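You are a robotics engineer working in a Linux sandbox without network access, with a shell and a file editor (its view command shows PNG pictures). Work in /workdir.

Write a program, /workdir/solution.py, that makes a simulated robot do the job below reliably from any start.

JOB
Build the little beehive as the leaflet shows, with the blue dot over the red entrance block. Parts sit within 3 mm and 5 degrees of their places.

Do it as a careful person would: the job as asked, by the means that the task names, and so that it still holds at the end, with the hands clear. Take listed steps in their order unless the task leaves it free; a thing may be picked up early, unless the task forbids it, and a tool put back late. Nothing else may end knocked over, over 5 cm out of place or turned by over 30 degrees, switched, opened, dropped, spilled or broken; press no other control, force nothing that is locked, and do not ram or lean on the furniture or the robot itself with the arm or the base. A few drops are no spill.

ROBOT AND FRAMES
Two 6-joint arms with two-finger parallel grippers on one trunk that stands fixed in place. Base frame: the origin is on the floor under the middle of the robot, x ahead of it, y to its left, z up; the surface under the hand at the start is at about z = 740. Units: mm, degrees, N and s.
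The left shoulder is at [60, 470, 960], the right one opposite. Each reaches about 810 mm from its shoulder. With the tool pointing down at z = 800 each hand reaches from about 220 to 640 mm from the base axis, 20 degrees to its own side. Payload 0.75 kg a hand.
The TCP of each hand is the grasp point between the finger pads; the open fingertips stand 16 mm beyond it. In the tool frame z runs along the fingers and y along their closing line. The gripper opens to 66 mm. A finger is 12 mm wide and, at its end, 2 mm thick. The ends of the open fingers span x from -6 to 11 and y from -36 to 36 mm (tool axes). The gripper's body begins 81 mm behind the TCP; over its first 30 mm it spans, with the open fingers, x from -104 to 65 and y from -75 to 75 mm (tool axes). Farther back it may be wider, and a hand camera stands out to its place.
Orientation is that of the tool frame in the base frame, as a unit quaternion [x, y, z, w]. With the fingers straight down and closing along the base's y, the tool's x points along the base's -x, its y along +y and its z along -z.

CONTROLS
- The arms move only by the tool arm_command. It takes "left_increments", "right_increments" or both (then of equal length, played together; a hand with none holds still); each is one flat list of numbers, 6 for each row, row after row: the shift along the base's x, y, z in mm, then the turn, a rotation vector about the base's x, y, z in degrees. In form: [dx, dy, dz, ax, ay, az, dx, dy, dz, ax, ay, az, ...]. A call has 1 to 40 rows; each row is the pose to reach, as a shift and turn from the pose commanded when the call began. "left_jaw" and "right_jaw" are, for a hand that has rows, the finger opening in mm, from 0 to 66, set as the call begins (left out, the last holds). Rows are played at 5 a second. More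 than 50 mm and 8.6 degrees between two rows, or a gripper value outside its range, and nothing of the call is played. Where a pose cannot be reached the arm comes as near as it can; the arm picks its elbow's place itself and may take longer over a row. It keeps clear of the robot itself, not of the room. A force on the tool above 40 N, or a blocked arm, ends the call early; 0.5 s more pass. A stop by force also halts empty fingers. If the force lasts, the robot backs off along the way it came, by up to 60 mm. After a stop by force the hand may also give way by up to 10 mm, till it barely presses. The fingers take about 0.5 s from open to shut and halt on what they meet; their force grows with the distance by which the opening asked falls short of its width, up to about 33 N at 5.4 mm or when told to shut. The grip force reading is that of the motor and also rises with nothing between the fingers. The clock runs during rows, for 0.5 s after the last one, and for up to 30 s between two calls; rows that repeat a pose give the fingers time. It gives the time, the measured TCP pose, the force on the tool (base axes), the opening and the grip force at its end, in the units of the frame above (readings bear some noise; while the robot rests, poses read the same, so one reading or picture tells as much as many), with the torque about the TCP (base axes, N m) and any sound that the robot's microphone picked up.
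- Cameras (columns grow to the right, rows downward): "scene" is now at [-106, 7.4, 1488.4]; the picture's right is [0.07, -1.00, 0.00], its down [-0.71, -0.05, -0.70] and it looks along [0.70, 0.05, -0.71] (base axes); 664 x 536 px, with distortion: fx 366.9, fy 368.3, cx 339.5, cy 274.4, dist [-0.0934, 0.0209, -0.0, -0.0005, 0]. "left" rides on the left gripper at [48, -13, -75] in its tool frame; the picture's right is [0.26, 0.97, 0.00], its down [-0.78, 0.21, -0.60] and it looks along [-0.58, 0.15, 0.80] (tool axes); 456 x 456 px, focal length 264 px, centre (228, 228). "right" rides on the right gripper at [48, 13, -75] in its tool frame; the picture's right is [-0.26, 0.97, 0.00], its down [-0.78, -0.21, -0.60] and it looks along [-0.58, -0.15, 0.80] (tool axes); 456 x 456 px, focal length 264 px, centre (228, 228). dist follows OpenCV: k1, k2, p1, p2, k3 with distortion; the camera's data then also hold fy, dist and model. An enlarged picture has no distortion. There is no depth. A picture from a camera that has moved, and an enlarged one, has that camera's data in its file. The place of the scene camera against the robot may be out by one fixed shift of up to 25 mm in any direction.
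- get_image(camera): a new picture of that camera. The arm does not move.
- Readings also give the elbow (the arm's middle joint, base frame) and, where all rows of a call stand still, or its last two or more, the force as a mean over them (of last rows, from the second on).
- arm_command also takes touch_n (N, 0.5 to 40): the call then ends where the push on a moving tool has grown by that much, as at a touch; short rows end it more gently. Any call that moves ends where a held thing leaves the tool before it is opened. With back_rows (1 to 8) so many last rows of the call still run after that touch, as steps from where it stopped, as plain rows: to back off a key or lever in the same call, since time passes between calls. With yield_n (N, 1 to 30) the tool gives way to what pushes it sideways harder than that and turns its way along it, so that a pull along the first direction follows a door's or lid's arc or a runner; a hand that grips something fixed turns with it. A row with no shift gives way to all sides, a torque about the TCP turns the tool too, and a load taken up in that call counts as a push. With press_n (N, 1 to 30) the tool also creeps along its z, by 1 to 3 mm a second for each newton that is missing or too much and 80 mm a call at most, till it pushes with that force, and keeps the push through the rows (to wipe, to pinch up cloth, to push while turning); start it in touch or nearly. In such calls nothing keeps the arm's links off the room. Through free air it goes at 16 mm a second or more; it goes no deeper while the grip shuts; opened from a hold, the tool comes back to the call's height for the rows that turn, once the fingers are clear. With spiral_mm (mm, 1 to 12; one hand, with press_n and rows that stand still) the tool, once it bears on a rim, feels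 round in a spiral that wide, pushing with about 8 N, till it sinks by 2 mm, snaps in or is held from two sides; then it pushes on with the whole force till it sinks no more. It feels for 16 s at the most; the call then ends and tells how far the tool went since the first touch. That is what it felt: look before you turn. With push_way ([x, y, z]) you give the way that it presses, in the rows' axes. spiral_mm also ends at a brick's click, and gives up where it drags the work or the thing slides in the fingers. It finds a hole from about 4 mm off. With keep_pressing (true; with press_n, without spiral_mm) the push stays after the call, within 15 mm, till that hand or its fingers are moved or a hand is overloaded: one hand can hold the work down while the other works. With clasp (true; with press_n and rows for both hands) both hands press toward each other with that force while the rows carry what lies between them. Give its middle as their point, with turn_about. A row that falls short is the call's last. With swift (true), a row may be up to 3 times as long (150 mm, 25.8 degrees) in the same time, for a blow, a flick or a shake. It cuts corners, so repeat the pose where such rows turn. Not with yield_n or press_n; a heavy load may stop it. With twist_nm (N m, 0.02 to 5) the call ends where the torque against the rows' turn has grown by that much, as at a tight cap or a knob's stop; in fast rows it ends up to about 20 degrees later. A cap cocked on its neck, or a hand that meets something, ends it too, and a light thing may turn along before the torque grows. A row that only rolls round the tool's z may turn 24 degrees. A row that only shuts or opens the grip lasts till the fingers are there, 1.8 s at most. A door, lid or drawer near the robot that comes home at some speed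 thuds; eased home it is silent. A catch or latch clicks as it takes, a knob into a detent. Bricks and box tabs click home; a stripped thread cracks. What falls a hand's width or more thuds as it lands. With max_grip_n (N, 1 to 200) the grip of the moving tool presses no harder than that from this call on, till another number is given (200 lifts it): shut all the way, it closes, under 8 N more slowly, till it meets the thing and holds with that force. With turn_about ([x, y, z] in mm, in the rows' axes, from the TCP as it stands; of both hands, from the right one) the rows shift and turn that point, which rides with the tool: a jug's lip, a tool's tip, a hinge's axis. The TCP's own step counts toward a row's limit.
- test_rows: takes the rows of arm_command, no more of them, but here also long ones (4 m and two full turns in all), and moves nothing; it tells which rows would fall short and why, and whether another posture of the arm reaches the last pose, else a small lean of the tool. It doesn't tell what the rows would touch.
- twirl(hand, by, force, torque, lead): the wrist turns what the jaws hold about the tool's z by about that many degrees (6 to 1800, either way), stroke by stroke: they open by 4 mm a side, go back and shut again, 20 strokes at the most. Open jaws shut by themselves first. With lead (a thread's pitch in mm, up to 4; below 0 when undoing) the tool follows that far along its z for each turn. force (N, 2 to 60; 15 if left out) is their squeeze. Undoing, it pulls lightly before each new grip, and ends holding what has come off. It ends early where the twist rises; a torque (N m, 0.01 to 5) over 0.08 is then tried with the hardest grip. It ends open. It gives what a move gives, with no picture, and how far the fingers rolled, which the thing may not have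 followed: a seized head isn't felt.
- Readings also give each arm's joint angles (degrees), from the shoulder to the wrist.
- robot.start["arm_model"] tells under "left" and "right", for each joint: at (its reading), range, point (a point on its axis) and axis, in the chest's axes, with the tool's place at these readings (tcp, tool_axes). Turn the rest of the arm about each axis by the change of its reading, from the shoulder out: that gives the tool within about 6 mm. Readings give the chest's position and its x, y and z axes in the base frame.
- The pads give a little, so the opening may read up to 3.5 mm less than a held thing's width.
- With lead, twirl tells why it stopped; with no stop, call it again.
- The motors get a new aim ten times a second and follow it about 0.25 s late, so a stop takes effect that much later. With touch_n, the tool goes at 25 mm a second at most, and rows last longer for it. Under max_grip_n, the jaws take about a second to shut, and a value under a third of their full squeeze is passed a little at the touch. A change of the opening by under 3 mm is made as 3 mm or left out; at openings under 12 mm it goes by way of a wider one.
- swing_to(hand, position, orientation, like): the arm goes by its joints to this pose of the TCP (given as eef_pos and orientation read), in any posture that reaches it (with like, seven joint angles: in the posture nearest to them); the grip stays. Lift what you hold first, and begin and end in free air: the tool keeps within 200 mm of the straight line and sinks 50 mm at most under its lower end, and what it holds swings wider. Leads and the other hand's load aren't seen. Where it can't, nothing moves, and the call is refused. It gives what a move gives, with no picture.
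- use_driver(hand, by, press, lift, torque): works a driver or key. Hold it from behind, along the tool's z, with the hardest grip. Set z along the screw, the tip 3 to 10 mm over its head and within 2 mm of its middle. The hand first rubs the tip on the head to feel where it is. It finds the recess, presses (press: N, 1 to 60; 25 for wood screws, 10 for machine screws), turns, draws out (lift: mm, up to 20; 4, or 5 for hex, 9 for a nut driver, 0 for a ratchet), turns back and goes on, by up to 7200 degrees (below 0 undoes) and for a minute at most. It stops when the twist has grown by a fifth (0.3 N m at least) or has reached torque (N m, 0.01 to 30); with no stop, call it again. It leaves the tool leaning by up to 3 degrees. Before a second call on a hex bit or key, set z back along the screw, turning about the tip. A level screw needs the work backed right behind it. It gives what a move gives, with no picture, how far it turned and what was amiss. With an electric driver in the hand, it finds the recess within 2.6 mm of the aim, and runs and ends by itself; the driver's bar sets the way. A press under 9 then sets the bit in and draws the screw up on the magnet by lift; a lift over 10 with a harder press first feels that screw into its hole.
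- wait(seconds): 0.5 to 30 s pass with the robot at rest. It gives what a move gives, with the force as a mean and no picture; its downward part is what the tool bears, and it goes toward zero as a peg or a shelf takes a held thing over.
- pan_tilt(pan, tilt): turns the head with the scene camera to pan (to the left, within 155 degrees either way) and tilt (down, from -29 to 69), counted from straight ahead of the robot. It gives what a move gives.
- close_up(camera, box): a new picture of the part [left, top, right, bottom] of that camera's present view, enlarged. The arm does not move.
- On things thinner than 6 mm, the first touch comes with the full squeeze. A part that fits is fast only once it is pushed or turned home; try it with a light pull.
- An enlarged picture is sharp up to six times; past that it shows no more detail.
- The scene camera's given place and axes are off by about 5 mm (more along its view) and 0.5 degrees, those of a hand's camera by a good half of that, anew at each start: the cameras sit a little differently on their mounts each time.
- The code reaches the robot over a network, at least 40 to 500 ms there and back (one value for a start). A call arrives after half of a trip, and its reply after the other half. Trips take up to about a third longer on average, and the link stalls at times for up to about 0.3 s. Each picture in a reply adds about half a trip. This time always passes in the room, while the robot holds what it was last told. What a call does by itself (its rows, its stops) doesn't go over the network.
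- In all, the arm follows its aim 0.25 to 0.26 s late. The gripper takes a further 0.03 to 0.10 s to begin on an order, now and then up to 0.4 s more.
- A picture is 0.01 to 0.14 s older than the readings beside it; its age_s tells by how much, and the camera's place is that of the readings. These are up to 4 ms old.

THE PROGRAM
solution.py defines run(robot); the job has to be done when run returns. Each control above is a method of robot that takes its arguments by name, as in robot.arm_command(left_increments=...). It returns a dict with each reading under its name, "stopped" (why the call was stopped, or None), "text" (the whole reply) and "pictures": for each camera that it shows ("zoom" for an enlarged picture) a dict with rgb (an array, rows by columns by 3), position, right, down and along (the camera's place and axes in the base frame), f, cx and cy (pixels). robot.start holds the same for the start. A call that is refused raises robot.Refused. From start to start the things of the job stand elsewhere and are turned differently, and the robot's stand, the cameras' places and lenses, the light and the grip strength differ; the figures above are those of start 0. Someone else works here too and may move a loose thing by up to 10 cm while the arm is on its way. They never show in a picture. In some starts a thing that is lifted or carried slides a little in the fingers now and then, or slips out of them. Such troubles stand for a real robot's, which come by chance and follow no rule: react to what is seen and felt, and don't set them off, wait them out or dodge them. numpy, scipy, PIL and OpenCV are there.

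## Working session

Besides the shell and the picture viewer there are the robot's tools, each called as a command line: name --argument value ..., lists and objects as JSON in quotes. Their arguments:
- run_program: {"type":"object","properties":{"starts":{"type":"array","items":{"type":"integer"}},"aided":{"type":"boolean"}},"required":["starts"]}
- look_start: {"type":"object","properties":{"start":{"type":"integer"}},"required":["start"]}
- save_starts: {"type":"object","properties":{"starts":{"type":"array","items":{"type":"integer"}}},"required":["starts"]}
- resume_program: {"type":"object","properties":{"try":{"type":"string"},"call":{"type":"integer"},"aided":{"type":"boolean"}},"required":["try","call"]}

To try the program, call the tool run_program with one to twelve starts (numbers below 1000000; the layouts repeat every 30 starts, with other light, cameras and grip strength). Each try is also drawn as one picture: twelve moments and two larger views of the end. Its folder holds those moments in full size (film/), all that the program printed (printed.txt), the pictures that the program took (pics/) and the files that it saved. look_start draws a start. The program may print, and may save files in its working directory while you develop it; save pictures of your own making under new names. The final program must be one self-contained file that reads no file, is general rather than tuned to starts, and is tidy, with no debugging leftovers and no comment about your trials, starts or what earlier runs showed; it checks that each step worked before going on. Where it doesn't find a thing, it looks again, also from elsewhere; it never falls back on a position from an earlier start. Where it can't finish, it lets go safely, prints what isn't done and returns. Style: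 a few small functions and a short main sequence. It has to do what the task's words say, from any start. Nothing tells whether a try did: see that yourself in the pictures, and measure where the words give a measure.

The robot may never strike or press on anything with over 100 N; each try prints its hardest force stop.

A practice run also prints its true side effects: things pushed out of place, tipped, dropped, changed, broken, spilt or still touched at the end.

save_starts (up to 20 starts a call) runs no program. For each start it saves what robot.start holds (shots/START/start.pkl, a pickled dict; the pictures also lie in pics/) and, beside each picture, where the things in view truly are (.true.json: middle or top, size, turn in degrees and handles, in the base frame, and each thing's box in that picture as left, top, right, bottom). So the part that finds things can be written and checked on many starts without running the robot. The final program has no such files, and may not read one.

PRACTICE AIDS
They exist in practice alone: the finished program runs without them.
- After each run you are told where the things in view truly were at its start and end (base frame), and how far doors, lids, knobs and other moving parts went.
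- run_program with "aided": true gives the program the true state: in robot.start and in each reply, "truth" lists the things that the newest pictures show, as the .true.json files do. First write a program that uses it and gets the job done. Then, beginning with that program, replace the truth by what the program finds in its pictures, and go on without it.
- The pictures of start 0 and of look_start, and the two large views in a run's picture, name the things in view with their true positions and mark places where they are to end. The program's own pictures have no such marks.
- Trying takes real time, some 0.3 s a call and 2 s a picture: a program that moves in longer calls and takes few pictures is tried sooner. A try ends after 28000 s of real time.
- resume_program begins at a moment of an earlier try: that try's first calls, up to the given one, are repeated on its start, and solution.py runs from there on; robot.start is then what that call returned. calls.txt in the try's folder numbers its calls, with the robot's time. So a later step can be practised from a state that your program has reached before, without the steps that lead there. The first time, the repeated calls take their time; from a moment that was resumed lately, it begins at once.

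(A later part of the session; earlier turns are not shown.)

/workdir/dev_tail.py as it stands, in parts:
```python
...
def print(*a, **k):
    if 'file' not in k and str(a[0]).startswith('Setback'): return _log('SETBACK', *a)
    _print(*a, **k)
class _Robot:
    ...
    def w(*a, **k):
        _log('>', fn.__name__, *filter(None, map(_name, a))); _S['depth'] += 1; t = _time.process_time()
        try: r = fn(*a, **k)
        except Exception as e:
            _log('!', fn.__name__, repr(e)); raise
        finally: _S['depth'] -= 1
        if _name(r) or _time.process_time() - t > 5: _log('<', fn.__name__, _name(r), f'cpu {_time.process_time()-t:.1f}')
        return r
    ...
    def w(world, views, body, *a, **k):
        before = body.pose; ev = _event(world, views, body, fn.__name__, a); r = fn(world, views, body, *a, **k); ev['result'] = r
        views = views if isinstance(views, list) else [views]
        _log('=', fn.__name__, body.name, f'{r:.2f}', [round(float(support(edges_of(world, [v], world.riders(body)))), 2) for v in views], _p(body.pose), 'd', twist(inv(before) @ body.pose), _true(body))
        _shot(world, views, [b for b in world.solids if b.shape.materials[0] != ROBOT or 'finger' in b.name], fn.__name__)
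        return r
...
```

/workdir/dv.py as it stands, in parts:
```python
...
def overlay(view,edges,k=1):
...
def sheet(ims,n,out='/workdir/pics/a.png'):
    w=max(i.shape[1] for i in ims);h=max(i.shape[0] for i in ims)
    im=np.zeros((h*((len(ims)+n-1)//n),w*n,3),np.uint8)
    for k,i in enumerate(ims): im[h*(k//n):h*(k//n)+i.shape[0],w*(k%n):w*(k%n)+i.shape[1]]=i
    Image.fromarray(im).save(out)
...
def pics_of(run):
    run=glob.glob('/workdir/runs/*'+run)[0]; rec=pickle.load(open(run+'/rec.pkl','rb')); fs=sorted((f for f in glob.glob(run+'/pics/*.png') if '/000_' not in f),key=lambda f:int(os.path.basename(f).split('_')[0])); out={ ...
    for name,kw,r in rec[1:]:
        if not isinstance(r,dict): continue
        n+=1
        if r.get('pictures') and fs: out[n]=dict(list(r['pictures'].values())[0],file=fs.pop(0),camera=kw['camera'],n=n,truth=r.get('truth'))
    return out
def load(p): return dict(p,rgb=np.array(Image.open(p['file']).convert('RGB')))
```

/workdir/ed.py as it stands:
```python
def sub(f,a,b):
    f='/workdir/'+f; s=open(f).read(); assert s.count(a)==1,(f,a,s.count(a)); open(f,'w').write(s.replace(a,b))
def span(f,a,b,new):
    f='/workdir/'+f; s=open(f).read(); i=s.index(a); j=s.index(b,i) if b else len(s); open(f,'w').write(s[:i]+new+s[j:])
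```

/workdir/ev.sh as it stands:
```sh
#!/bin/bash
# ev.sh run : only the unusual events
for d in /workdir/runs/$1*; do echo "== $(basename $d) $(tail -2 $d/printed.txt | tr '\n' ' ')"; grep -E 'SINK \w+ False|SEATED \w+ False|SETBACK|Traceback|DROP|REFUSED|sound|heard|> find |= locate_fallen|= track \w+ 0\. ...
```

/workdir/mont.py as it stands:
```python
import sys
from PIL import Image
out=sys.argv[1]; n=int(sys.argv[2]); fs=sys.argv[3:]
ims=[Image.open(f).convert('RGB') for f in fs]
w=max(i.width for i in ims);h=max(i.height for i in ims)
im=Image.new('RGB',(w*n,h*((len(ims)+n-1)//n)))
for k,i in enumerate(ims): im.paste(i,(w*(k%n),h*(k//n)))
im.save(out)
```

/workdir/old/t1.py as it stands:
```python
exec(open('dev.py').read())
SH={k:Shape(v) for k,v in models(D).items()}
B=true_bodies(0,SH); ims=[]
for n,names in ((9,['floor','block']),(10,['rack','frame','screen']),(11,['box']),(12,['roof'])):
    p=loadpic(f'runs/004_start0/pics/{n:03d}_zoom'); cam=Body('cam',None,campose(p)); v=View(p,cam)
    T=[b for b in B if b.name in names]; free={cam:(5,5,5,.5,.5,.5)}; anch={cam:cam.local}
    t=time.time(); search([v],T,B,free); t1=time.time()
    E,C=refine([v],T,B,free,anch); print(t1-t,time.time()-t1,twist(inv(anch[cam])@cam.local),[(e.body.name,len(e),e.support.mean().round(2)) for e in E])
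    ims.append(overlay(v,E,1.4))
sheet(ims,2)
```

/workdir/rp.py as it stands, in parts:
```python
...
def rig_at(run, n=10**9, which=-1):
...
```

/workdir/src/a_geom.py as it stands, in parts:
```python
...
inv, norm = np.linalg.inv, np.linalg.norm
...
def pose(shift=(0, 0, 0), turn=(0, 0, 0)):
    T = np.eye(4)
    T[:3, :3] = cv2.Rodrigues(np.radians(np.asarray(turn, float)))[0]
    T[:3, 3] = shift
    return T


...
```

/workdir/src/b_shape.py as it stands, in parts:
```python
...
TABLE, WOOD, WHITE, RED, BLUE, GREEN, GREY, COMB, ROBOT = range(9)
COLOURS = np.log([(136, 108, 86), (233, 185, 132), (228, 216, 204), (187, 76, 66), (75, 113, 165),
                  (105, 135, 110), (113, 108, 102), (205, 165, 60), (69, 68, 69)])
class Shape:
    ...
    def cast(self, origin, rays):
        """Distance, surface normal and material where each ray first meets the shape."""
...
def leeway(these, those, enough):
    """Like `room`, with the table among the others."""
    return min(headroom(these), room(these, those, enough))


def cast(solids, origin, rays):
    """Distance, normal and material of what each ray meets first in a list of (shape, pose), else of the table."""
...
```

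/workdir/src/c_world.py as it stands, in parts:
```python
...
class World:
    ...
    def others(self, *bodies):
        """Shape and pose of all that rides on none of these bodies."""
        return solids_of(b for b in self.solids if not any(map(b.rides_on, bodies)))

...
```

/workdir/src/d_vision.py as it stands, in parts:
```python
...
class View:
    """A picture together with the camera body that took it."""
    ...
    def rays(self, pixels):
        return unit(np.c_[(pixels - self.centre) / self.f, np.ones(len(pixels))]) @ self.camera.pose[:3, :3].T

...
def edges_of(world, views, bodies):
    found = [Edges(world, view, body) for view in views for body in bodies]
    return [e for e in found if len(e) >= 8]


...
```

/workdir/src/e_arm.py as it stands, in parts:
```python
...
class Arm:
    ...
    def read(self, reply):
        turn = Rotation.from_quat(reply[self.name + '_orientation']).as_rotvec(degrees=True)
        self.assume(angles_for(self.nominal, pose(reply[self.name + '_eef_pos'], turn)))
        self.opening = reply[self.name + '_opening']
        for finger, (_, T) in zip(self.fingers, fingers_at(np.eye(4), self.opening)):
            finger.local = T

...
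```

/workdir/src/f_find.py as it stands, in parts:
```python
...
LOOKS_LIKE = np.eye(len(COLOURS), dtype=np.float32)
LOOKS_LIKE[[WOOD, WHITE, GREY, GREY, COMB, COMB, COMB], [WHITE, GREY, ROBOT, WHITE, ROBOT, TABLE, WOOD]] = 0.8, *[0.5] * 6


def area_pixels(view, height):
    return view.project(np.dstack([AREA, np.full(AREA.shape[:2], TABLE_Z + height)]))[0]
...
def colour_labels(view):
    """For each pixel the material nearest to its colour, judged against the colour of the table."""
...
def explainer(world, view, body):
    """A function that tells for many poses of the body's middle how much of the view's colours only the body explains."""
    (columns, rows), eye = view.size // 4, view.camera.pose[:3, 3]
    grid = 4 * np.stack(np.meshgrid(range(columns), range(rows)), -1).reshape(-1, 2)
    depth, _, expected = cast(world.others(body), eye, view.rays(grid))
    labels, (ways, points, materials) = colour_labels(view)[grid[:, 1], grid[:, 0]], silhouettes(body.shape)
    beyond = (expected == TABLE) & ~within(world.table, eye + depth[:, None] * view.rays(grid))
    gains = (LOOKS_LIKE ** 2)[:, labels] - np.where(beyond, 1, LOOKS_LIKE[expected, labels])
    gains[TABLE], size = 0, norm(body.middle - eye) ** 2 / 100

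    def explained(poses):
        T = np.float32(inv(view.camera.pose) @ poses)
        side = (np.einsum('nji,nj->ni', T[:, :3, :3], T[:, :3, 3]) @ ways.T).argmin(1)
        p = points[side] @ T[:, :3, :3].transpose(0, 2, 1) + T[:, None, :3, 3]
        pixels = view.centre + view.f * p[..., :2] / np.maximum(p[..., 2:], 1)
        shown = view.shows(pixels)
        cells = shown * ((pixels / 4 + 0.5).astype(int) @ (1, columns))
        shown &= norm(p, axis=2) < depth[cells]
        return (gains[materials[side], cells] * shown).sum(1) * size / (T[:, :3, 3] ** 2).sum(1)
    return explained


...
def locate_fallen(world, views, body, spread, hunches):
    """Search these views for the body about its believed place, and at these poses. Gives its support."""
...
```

View /workdir/pics/b.png

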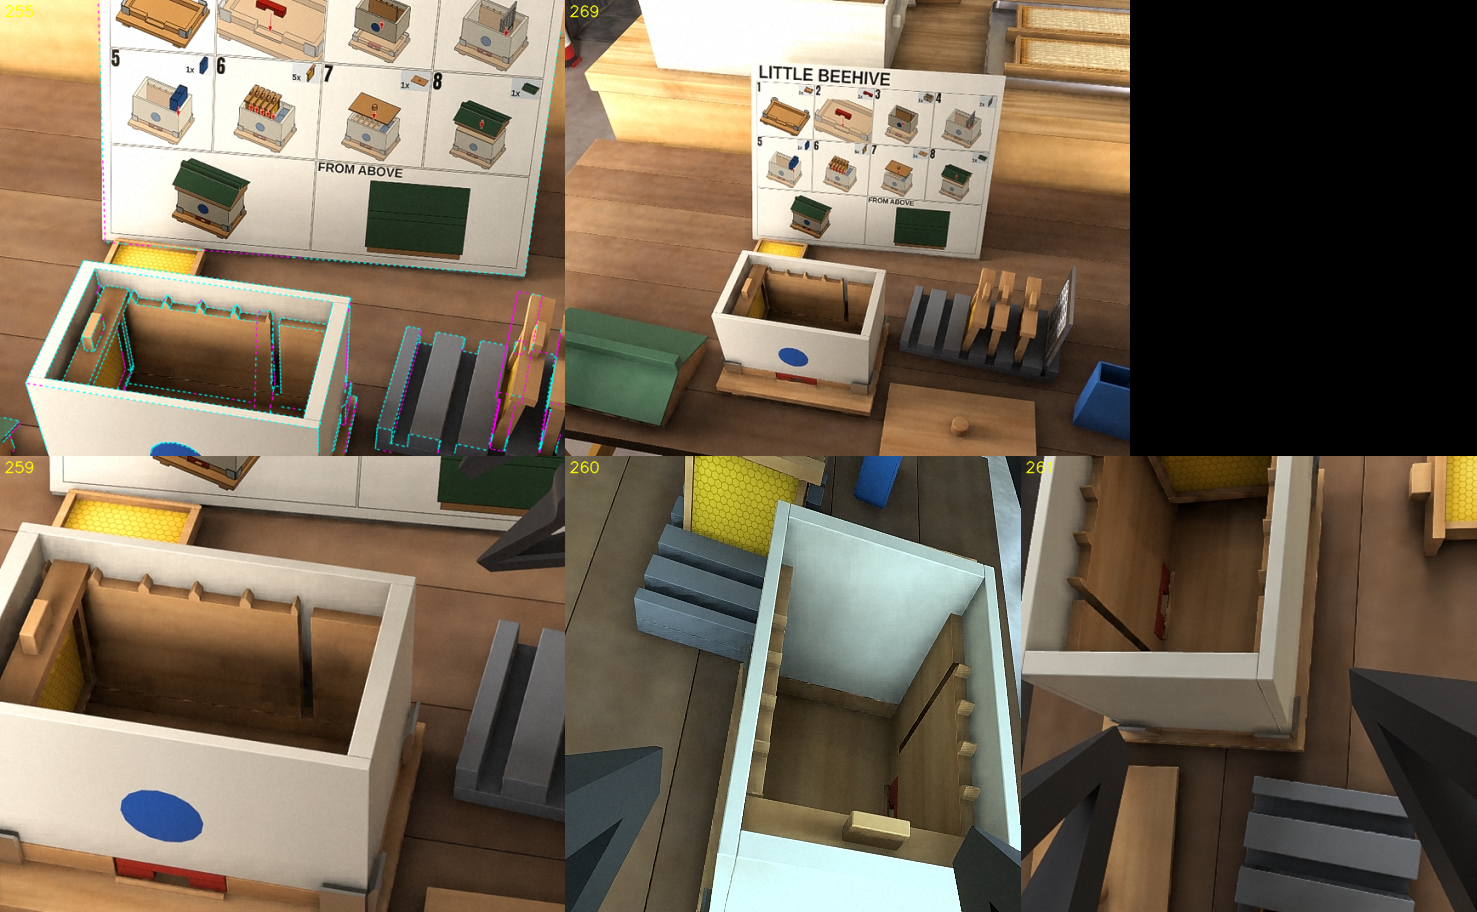

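View /workdir/pics/a.png

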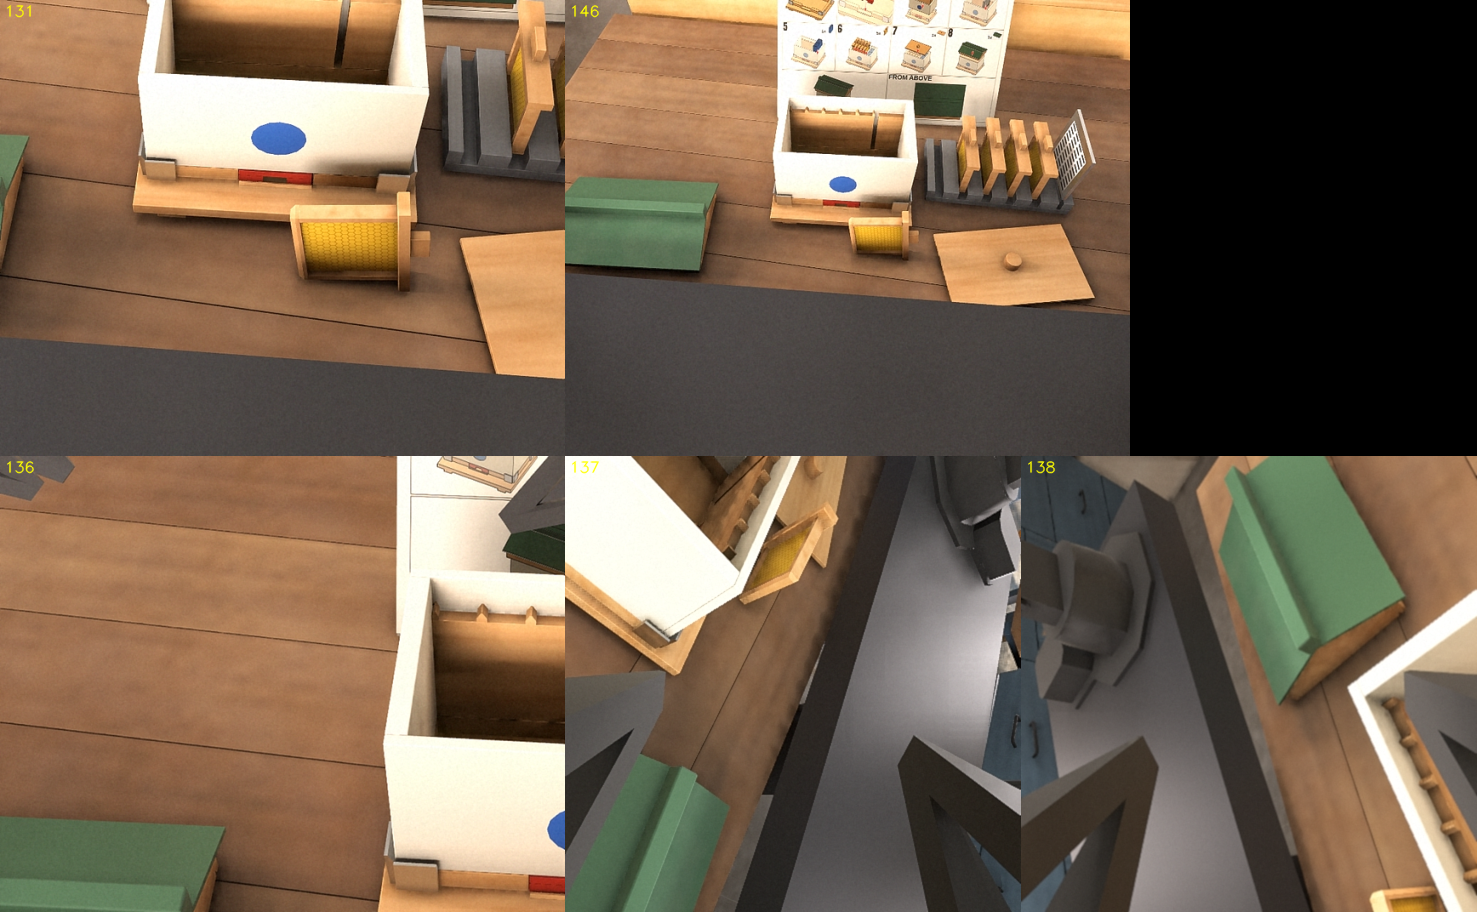

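```bash
cd /workdir && cat t1.py; for r in 50 54; do ./ev.sh 014_start$r 200 70 | grep -E 'DROP|locate'; done; grep -l "its load is gone\|leaves the tool\|left the" runs/01[123]*/log.txt
```

```text
exec(open('rp.py').read())
ims=[]
for run,hint in (('013_start46',(491.3,-27.2,900)),('013_start36',(565.5,-182.9,752))):
    rig=rig_at(run); w=rig.world; part=rig.B[rig.ev['body']]
    last=[r for _,_,r in rig.rec if 'left_eef_pos' in r][-1]
    for a in rig.arms: a.read(last)
    P=pics_of(run); p=load(P[max(P)]); v=View(p,rig.scene.body)
    w.put(part,move(*hint)); t=time.time()
    _f=fit
    def fit(w,vs,bs):
        a=part.pose; r=_f(w,vs,bs); r>.57 and print(f'{r:.2f}',part.middle,part.pose[2,:3],twist(inv(a)@part.pose),round(leeway([(part.shape,part.pose)],w.others(part),30),1)); return r
    b=locate_fallen(w,[v],part,70,[]); fit=_f; print(b,time.time()-t,part.middle,np.degrees(np.arccos(part.pose[2,2])))
    ims+=[overlay(v,edges_of(w,[v],[part]))]
sheet(ims,2)
 46 168 DROP block [282.5 214.4 799.1] [-3.7 -4.4 26.7]
 56 190 = locate_fallen block 0.74 [0.74] [277. 220.4 737.7] [-1.5 -0.3 68.1] d [-2.3 7.6 -3.5 3.7 2.1 42.2] TRUE d=[-0.8 -13.4 2.5] yaw 67.0 tilt 0 z [740.0, 755.0]
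 62 214 = locate_fallen block 0.74 [0.76, 0.71, 0.68] [275.3 219.6 740.2] [-0.1 0.3 -111.9] d [-1.4 1.2 2.5 0.1 -2.5 179.9] TRUE d=[0.7 -12.5 0.1] yaw 67.0 tilt 0 z [740.0, 755.0]
 180 474 DROP frame [435.7 187.6 947.] [0.6 -0.5 -90.9]
 190 501 = locate_fallen frame 0.61 [0.62] [432.8 190.5 786.8] [-0.3 -0.4 89.1] d [-2.7 -3. 2.2 1.3 0.4 179.8] TRUE d=[1.5 -15.1 -0.8] yaw -91.0 tilt 0 z [786.0, 888.0]
 196 529 = locate_fallen frame 0.70 [0.69, 0.71, 0.64] [433.1 190.1 785.9] [0. 0. -90.5] d [-0.4 -0.3 -0.8 -0.6 0.5 -179.6] TRUE d=[0.9 -15.1 0.1] yaw -91.0 tilt 0 z [786.0, 888.0]
 227 637 DROP frame [435.4 271.9 791.] [0.8 -0.3 -91.]
 277 766 DROP frame [444.4 191.4 955.8] [0.9 -0.7 -92.6]
 287 792 = locate_fallen frame 0.74 [0.74] [433.8 203.4 865.] [-16.3 64.9 74.6] d [-10.4 -10.4 -21.4 -95.3 -9.2 150.1] TRUE d=[4.2 -13.9 -2.8] yaw -107.0 tilt 66 z [846.0, 919.0]
 294 826 = locate_fallen frame 0.63 [0.74, 0.6, 0.48] [436.5 204.3 862.5] [-17.1 65.1 73.5] d [3. -2.3 -0.3 0.1 0.4 -0.3] TRUE d=[1.4 -15. 0.] yaw -107.0 tilt 66 z [846.0, 919.0]
 372 1045 DROP frame [300.2 -0.1 930.2] [-11.7 1.1 -7.]
 381 1066 = locate_fallen frame 0.53 [0.53] [207.2 157.2 913.] [-151.9 -52. -13.8] d [-115.5 110.3 172. -130.2 -1.9 -68.5] TRUE d=[51.6 2. -94.3] yaw -2.0 tilt 180 z [740.0, 842.0]
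 387 1093 = locate_fallen frame 0.69 [0.69, 0.74, 0.64] [298.2 187.3 842.7] [-180. -0. 178.8] d [-5.5 5.6 118.6 79.9 -30.5 -157.] TRUE d=[0.9 -13.3 -0.7] yaw -2.0 tilt 180 z [740.0, 842.0]
 50 171 DROP block [321.2 69.2 820.] [0.1 0.2 -24.2]
 59 192 = locate_fallen block 0.72 [0.72] [322.5 65. 738.4] [-0.7 0.5 167.8] d [2.7 -3.7 -1.3 0.7 0.7 -168.2] TRUE d=[-14.4 -7.9 1.9] yaw 167.0 tilt 0 z [740.0, 755.0]
 65 218 = locate_fallen block 0.73 [0.67, 0.75, 0.71] [321.8 65. 739.3] [-0. 0.3 167.9] d [0.7 0.2 0.9 0.7 -0.2 0.1] TRUE d=[-13.8 -8. 1.] yaw 167.0 tilt 0 z [740.0, 755.0]
 168 476 DROP frame [349.5 2.9 928.7] [0.7 -1.3 0.4]
 176 495 = locate_fallen frame 0.76 [0.76] [237.5 148.3 744.8] [24.3 86.6 30.3] d [-111.3 147.4 6.4 -3.5 88.4 5.2] TRUE d=[-13.1 -8.6 0.4] yaw -175.0 tilt 87 z [736.0, 761.0]
 182 523 = locate_fallen frame 0.70 [0.7, 0.77, 0.59] [237. 148.2 745.6] [5. 87. 10.9] d [-0.8 0. -0.4 0.1 0.1 -1.1] TRUE d=[-12.7 -8.5 -0.3] yaw -175.0 tilt 87 z [736.0, 761.0]
 283 745 DROP frame [392. -47.4 930.3] [-29.2 -12.8 97.3]
 293 765 = locate_fallen frame 0.82 [0.81] [444.9 -92.2 752.6] [-69. 80.5 -165.8] d [-53.6 -43.9 -20.6 -83.5 -23.4 118.6] TRUE d=[-15. -8.3 1.4] yaw 15.0 tilt 86 z [735.0, 778.0]
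 300 793 = locate_fallen frame 0.76 [0.84, 0.7, 0.69] [443.9 -91.9 753.5] [68. -80.5 15.1] d [-0.8 -1.2 -0.1 -0.3 -0.1 180.] TRUE d=[-14. -8.5 0.3] yaw 15.0 tilt 86 z [735.0, 778.0]
 378 1025 DROP frame [554. -155.1 873.1] [-0.1 -0.7 -86.1]
 389 1051 = locate_fallen frame 0.76 [0.76] [541.1 -153.3 748.1] [-0.4 -8.3 94.8] d [-1.9 -13.6 -4.2 -13.8 0.4 -178.9] TRUE d=[-19.3 -7.3 4.4] yaw -86.0 tilt 8 z [751.0, 855.0]
 397 1083 = locate_fallen frame 0.77 [0.78, 0.75, 0.65] [535.8 -151.6 753.] [-0.1 -8.6 94.7] d [2.9 5.1 4.6 0.3 -0.3 -0.1] TRUE d=[-14.3 -8.8 -0.4] yaw -86.0 tilt 8 z [751.0, 855.0]
 465 1250 DROP frame [555.1 -191.9 878.1] [-0.5 0.7 -87.3]
 476 1276 = locate_fallen frame 0.65 [0.64] [554.1 -191.9 757.6] [-0.5 -8.5 -85.5] d [0.5 -1.2 6. -0. -9.3 1.8] TRUE d=[-8.9 -10.6 -5.] yaw -86.0 tilt 8 z [751.0, 855.0]
 483 1303 = locate_fallen frame 0.70 [0.71, 0.73, 0.63] [560.3 -193.4 752.8] [-0.3 8.6 94.6] d [1.3 6.1 -5. 0.1 1.3 -179.9] TRUE d=[-14.4 -9.1 -0.2] yaw -86.0 tilt 8 z [751.0, 855.0]
 547 1485 DROP frame [448.2 -136.1 867.4] [-36.1 3.1 144.8]
 557 1505 = locate_fallen frame 0.77 [0.77] [441.8 -97.3 754.3] [-9.4 -85.9 13.5] d [28. -15.7 -26.6 -74.3 -0.4 -106.2] TRUE d=[-14.1 -8.1 0.] yaw -176.0 tilt 86 z [745.0, 771.0]
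 564 1531 = locate_fallen frame 0.74 [0.8, 0.7, 0.69] [441.7 -97. 754.6] [-0.2 86.3 -175.9] d [0.3 0.3 0.1 -0.5 -0.5 179.3] TRUE d=[-13.9 -8.2 0.] yaw -176.0 tilt 86 z [745.0, 771.0]
runs/012_start14/log.txt
runs/012_start15/log.txt
runs/013_start36/log.txt
runs/013_start46/log.txt
```

```bash
cd /workdir && cat > t2.py <<'E'
exec(open('rp.py').read())
ims=[]
for run,n in (('014_start56',131),('014_start50',381),('014_start51',255)):
    rig=rig_at(run,n,0); w=rig.world; part=rig.B[rig.ev['body']]
    P=pics_of(run); v=View(load(P[n]),rig.scene.body)
    lab=colour_labels(v); pal=np.exp(COLOURS).astype(np.uint8)
    (columns, rows), eye = v.size // 4, v.camera.pose[:3, 3]
    grid = 4 * np.stack(np.meshgrid(range(columns), range(rows)), -1).reshape(-1, 2)
    depth, _, expected = cast(w.others(part), eye, v.rays(grid))
    ims+=[cv2.resize(i,(500,400),interpolation=0) for i in (v.rgb,pal[lab],pal[expected.reshape(rows,columns)])]
sheet(ims,3)
E
python t2.py
```

```text
(no output)
```

View /workdir/pics/a.png

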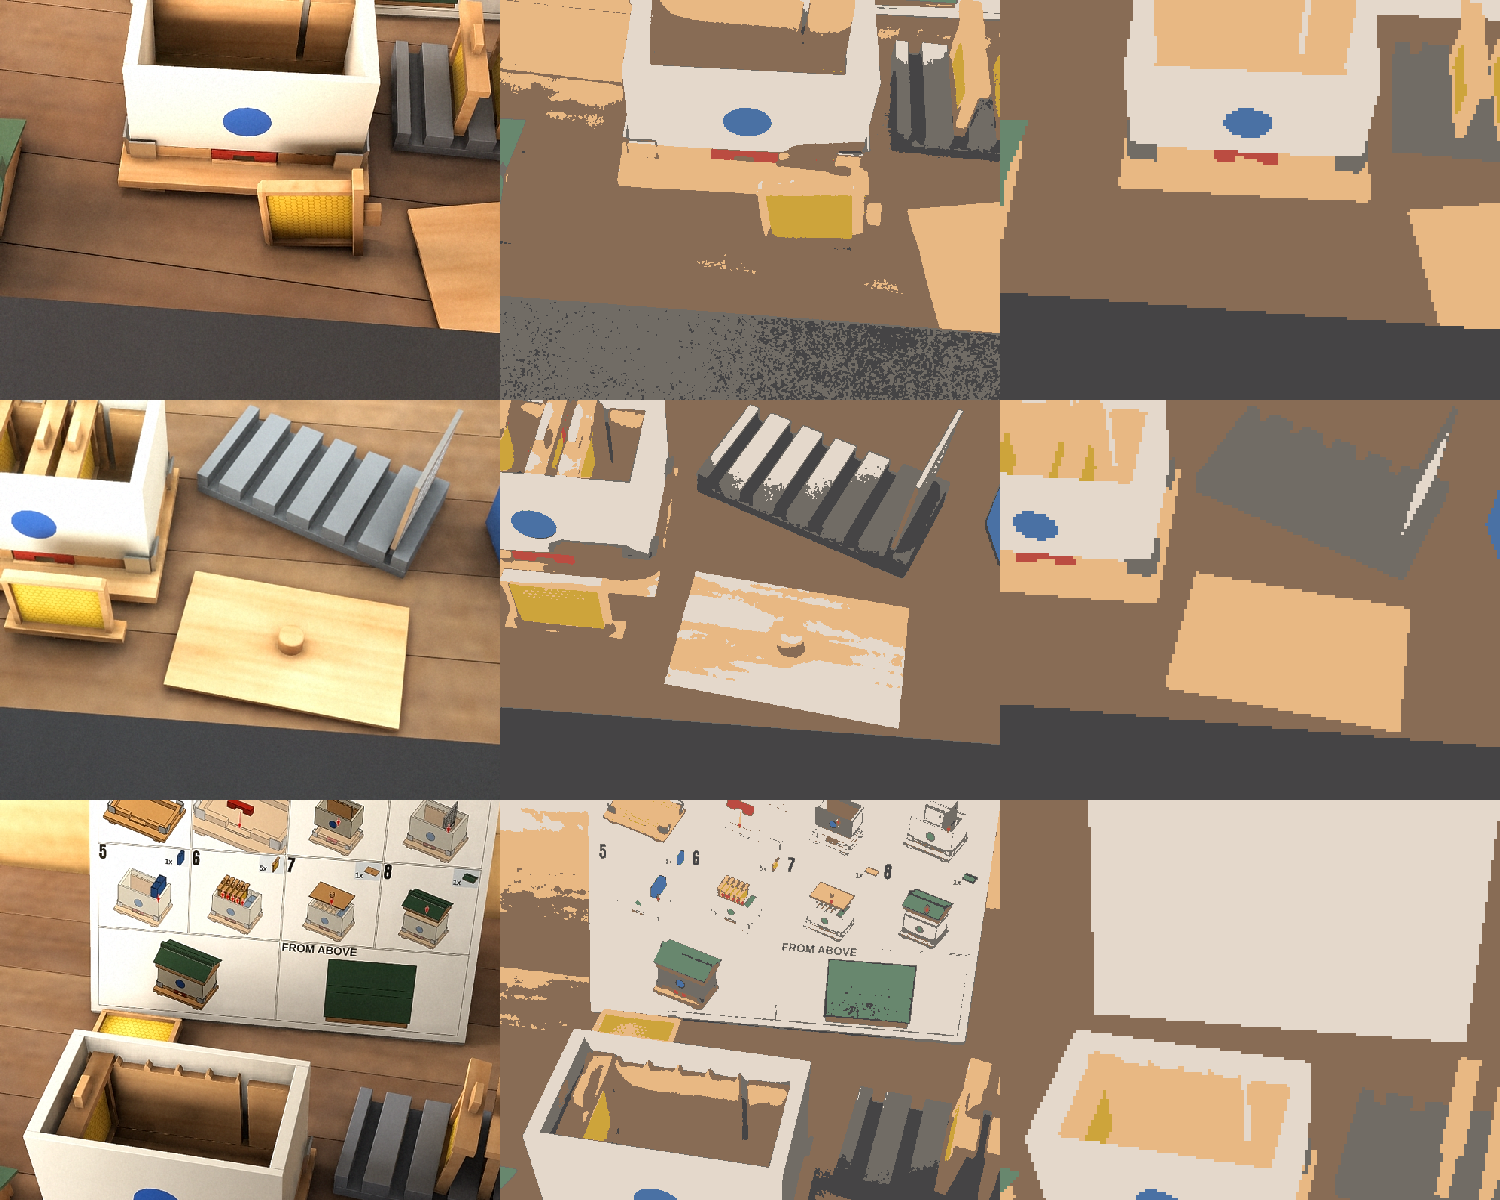

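```bash
cd /workdir && cp -r src old/src14 && cat > e1.py <<'E'
from ed import *
sub('src/f_find.py',"""= 0.8, *[0.5] * 6
""","""= 0.8, *[0.5] * 6
IN_ODD_LIGHT = LOOKS_LIKE.copy()
IN_ODD_LIGHT[[TABLE, WOOD], [WOOD, TABLE]] = 0.6
""")
sub('src/f_find.py',"np.where(beyond, 1, LOOKS_LIKE[expected, labels])","np.where(beyond, 1, IN_ODD_LIGHT[expected, labels])")
sub('src/f_find.py',"""        shown &= norm(p, axis=2) < depth[cells]
        return (gains[materials[side], cells] * shown).sum(1) * size / (T[:, :3, 3] ** 2).sum(1)
""","""        gaps = shown * (depth[cells] - norm(p, axis=2))
        afloat = np.clip(np.where(shown, gaps, gaps.max(1, keepdims=True)).min(1) - 15, 0, 500) / 150
        return (gains[materials[side], cells] * (gaps > 0)).sum(1) * size / (T[:, :3, 3] ** 2).sum(1) - afloat
""")
E
python e1.py; cat > t1.py <<'E'
exec(open('rp.py').read())
cases=[('014_start56',131,None),('014_start56',146,None),('014_start51',255,None),('014_start51',269,None),('014_start50',381,387),('014_start50',287,294),('014_start50',190,196),('014_start54',176,182),('014_start54',293,300),('014_start54',389,397),('014_start54',557,564),('014_start51',164,171),('014_start55',147,154),('014_start55',242,None),('014_start53',57,63),('014_start56',67,73)]
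k=int(sys.argv[1]); ims=[]
for run,n,m in cases[k::2]:
    rig=rig_at(run,n,0); w=rig.world; part=rig.B[rig.ev['body']]; assert rig.ev['fn']=='locate_fallen'
    w.table=rig.ev['table']
    P=pics_of(run); v=View(load(P[n]),rig.scene.body); t=time.time()
    b=locate_fallen(w,[v],part,100,[part.pose])
    c=min((np.array(t['centre']) for t in P[n]['truth'] if t['name'].endswith(part.name)),key=lambda c:norm(c-part.middle)) if isinstance(P[n]['truth'],list) else 0
    print(run,n,f'{b:.2f}',round(time.time()-t),part.middle,c-part.middle,np.degrees(np.arccos(part.pose[2,2])).round(),round(leeway([(part.shape,part.pose)],w.others(part),30),1),flush=True)
    ims+=[cv2.resize(overlay(v,edges_of(w,[v],[part])),(400,323),interpolation=cv2.INTER_AREA)]
sheet(ims,4,f'/workdir/pics/t{k}.png')
E
python t1.py 0 > o1.txt 2>&1 & python t1.py 1 > o2.txt 2>&1; wait; cat o1.txt o2.txt; python mont.py pics/a.png 1 pics/t0.png pics/t1.png
```

```text
014_start56 131 0.72 14 [290.37 -65.84 784.79] [ 2.63 -0.16  7.21] 82.0 -7.4
014_start51 255 0.44 9 [751.98 189.36 980.76] [-126.98   26.64 -232.76] 83.0 1.5
014_start50 381 0.38 13 [294.98 201.37 797.82] [  4.02 -27.37  -6.82] 157.0 2.3
014_start50 190 0.60 10 [432.29 189.99 837.96] [  1.71 -14.99  -0.96] 0.0 0.6
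014_start54 293 0.81 12 [ 439.28 -142.79  755.38] [-15.28  -8.21   1.62] 87.0 -1.5
014_start54 557 0.77 13 [ 390.6  -100.74  758.51] [-13.6   -8.26  -0.51] 86.0 0.5
014_start55 147 0.82 13 [387.97 -97.75 767.43] [ -7.97 -15.25   1.57] 73.0 -2.0
014_start53 57 0.74 8 [429.83  98.71 768.56] [-18.83 -18.71   4.44] 17.0 -5.1
014_start56 146 0.64 10 [285.73 -65.17 792.72] [ 7.27 -0.83 -0.72] 83.0 0.1
014_start51 269 0.51 9 [608.18 215.96 755.55] [16.82  0.04 -7.55] 100.0 -1.0
014_start50 287 0.75 13 [433.52 250.54 884.27] [  2.48 -14.54  -1.27] 66.0 1.1
014_start54 176 0.76 14 [288.01 153.58 747.71] [-13.01  -8.58   0.29] 87.0 -2.1
014_start54 389 0.76 13 [ 541.12 -160.68  798.8 ] [-19.12  -7.32   4.2 ] 8.0 -4.8
014_start51 164 0.83 13 [345.19 -25.2  764.03] [-0.19 -3.8  -0.03] 97.0 -0.2
014_start55 242 0.75 13 [390.23  51.9  808.35] [136.77  99.1   28.65] 57.0 -5.8
014_start56 67 0.67 9 [349.32   3.44 791.47] [ 20.68  -1.44 -19.47] 121.0 2.2
```

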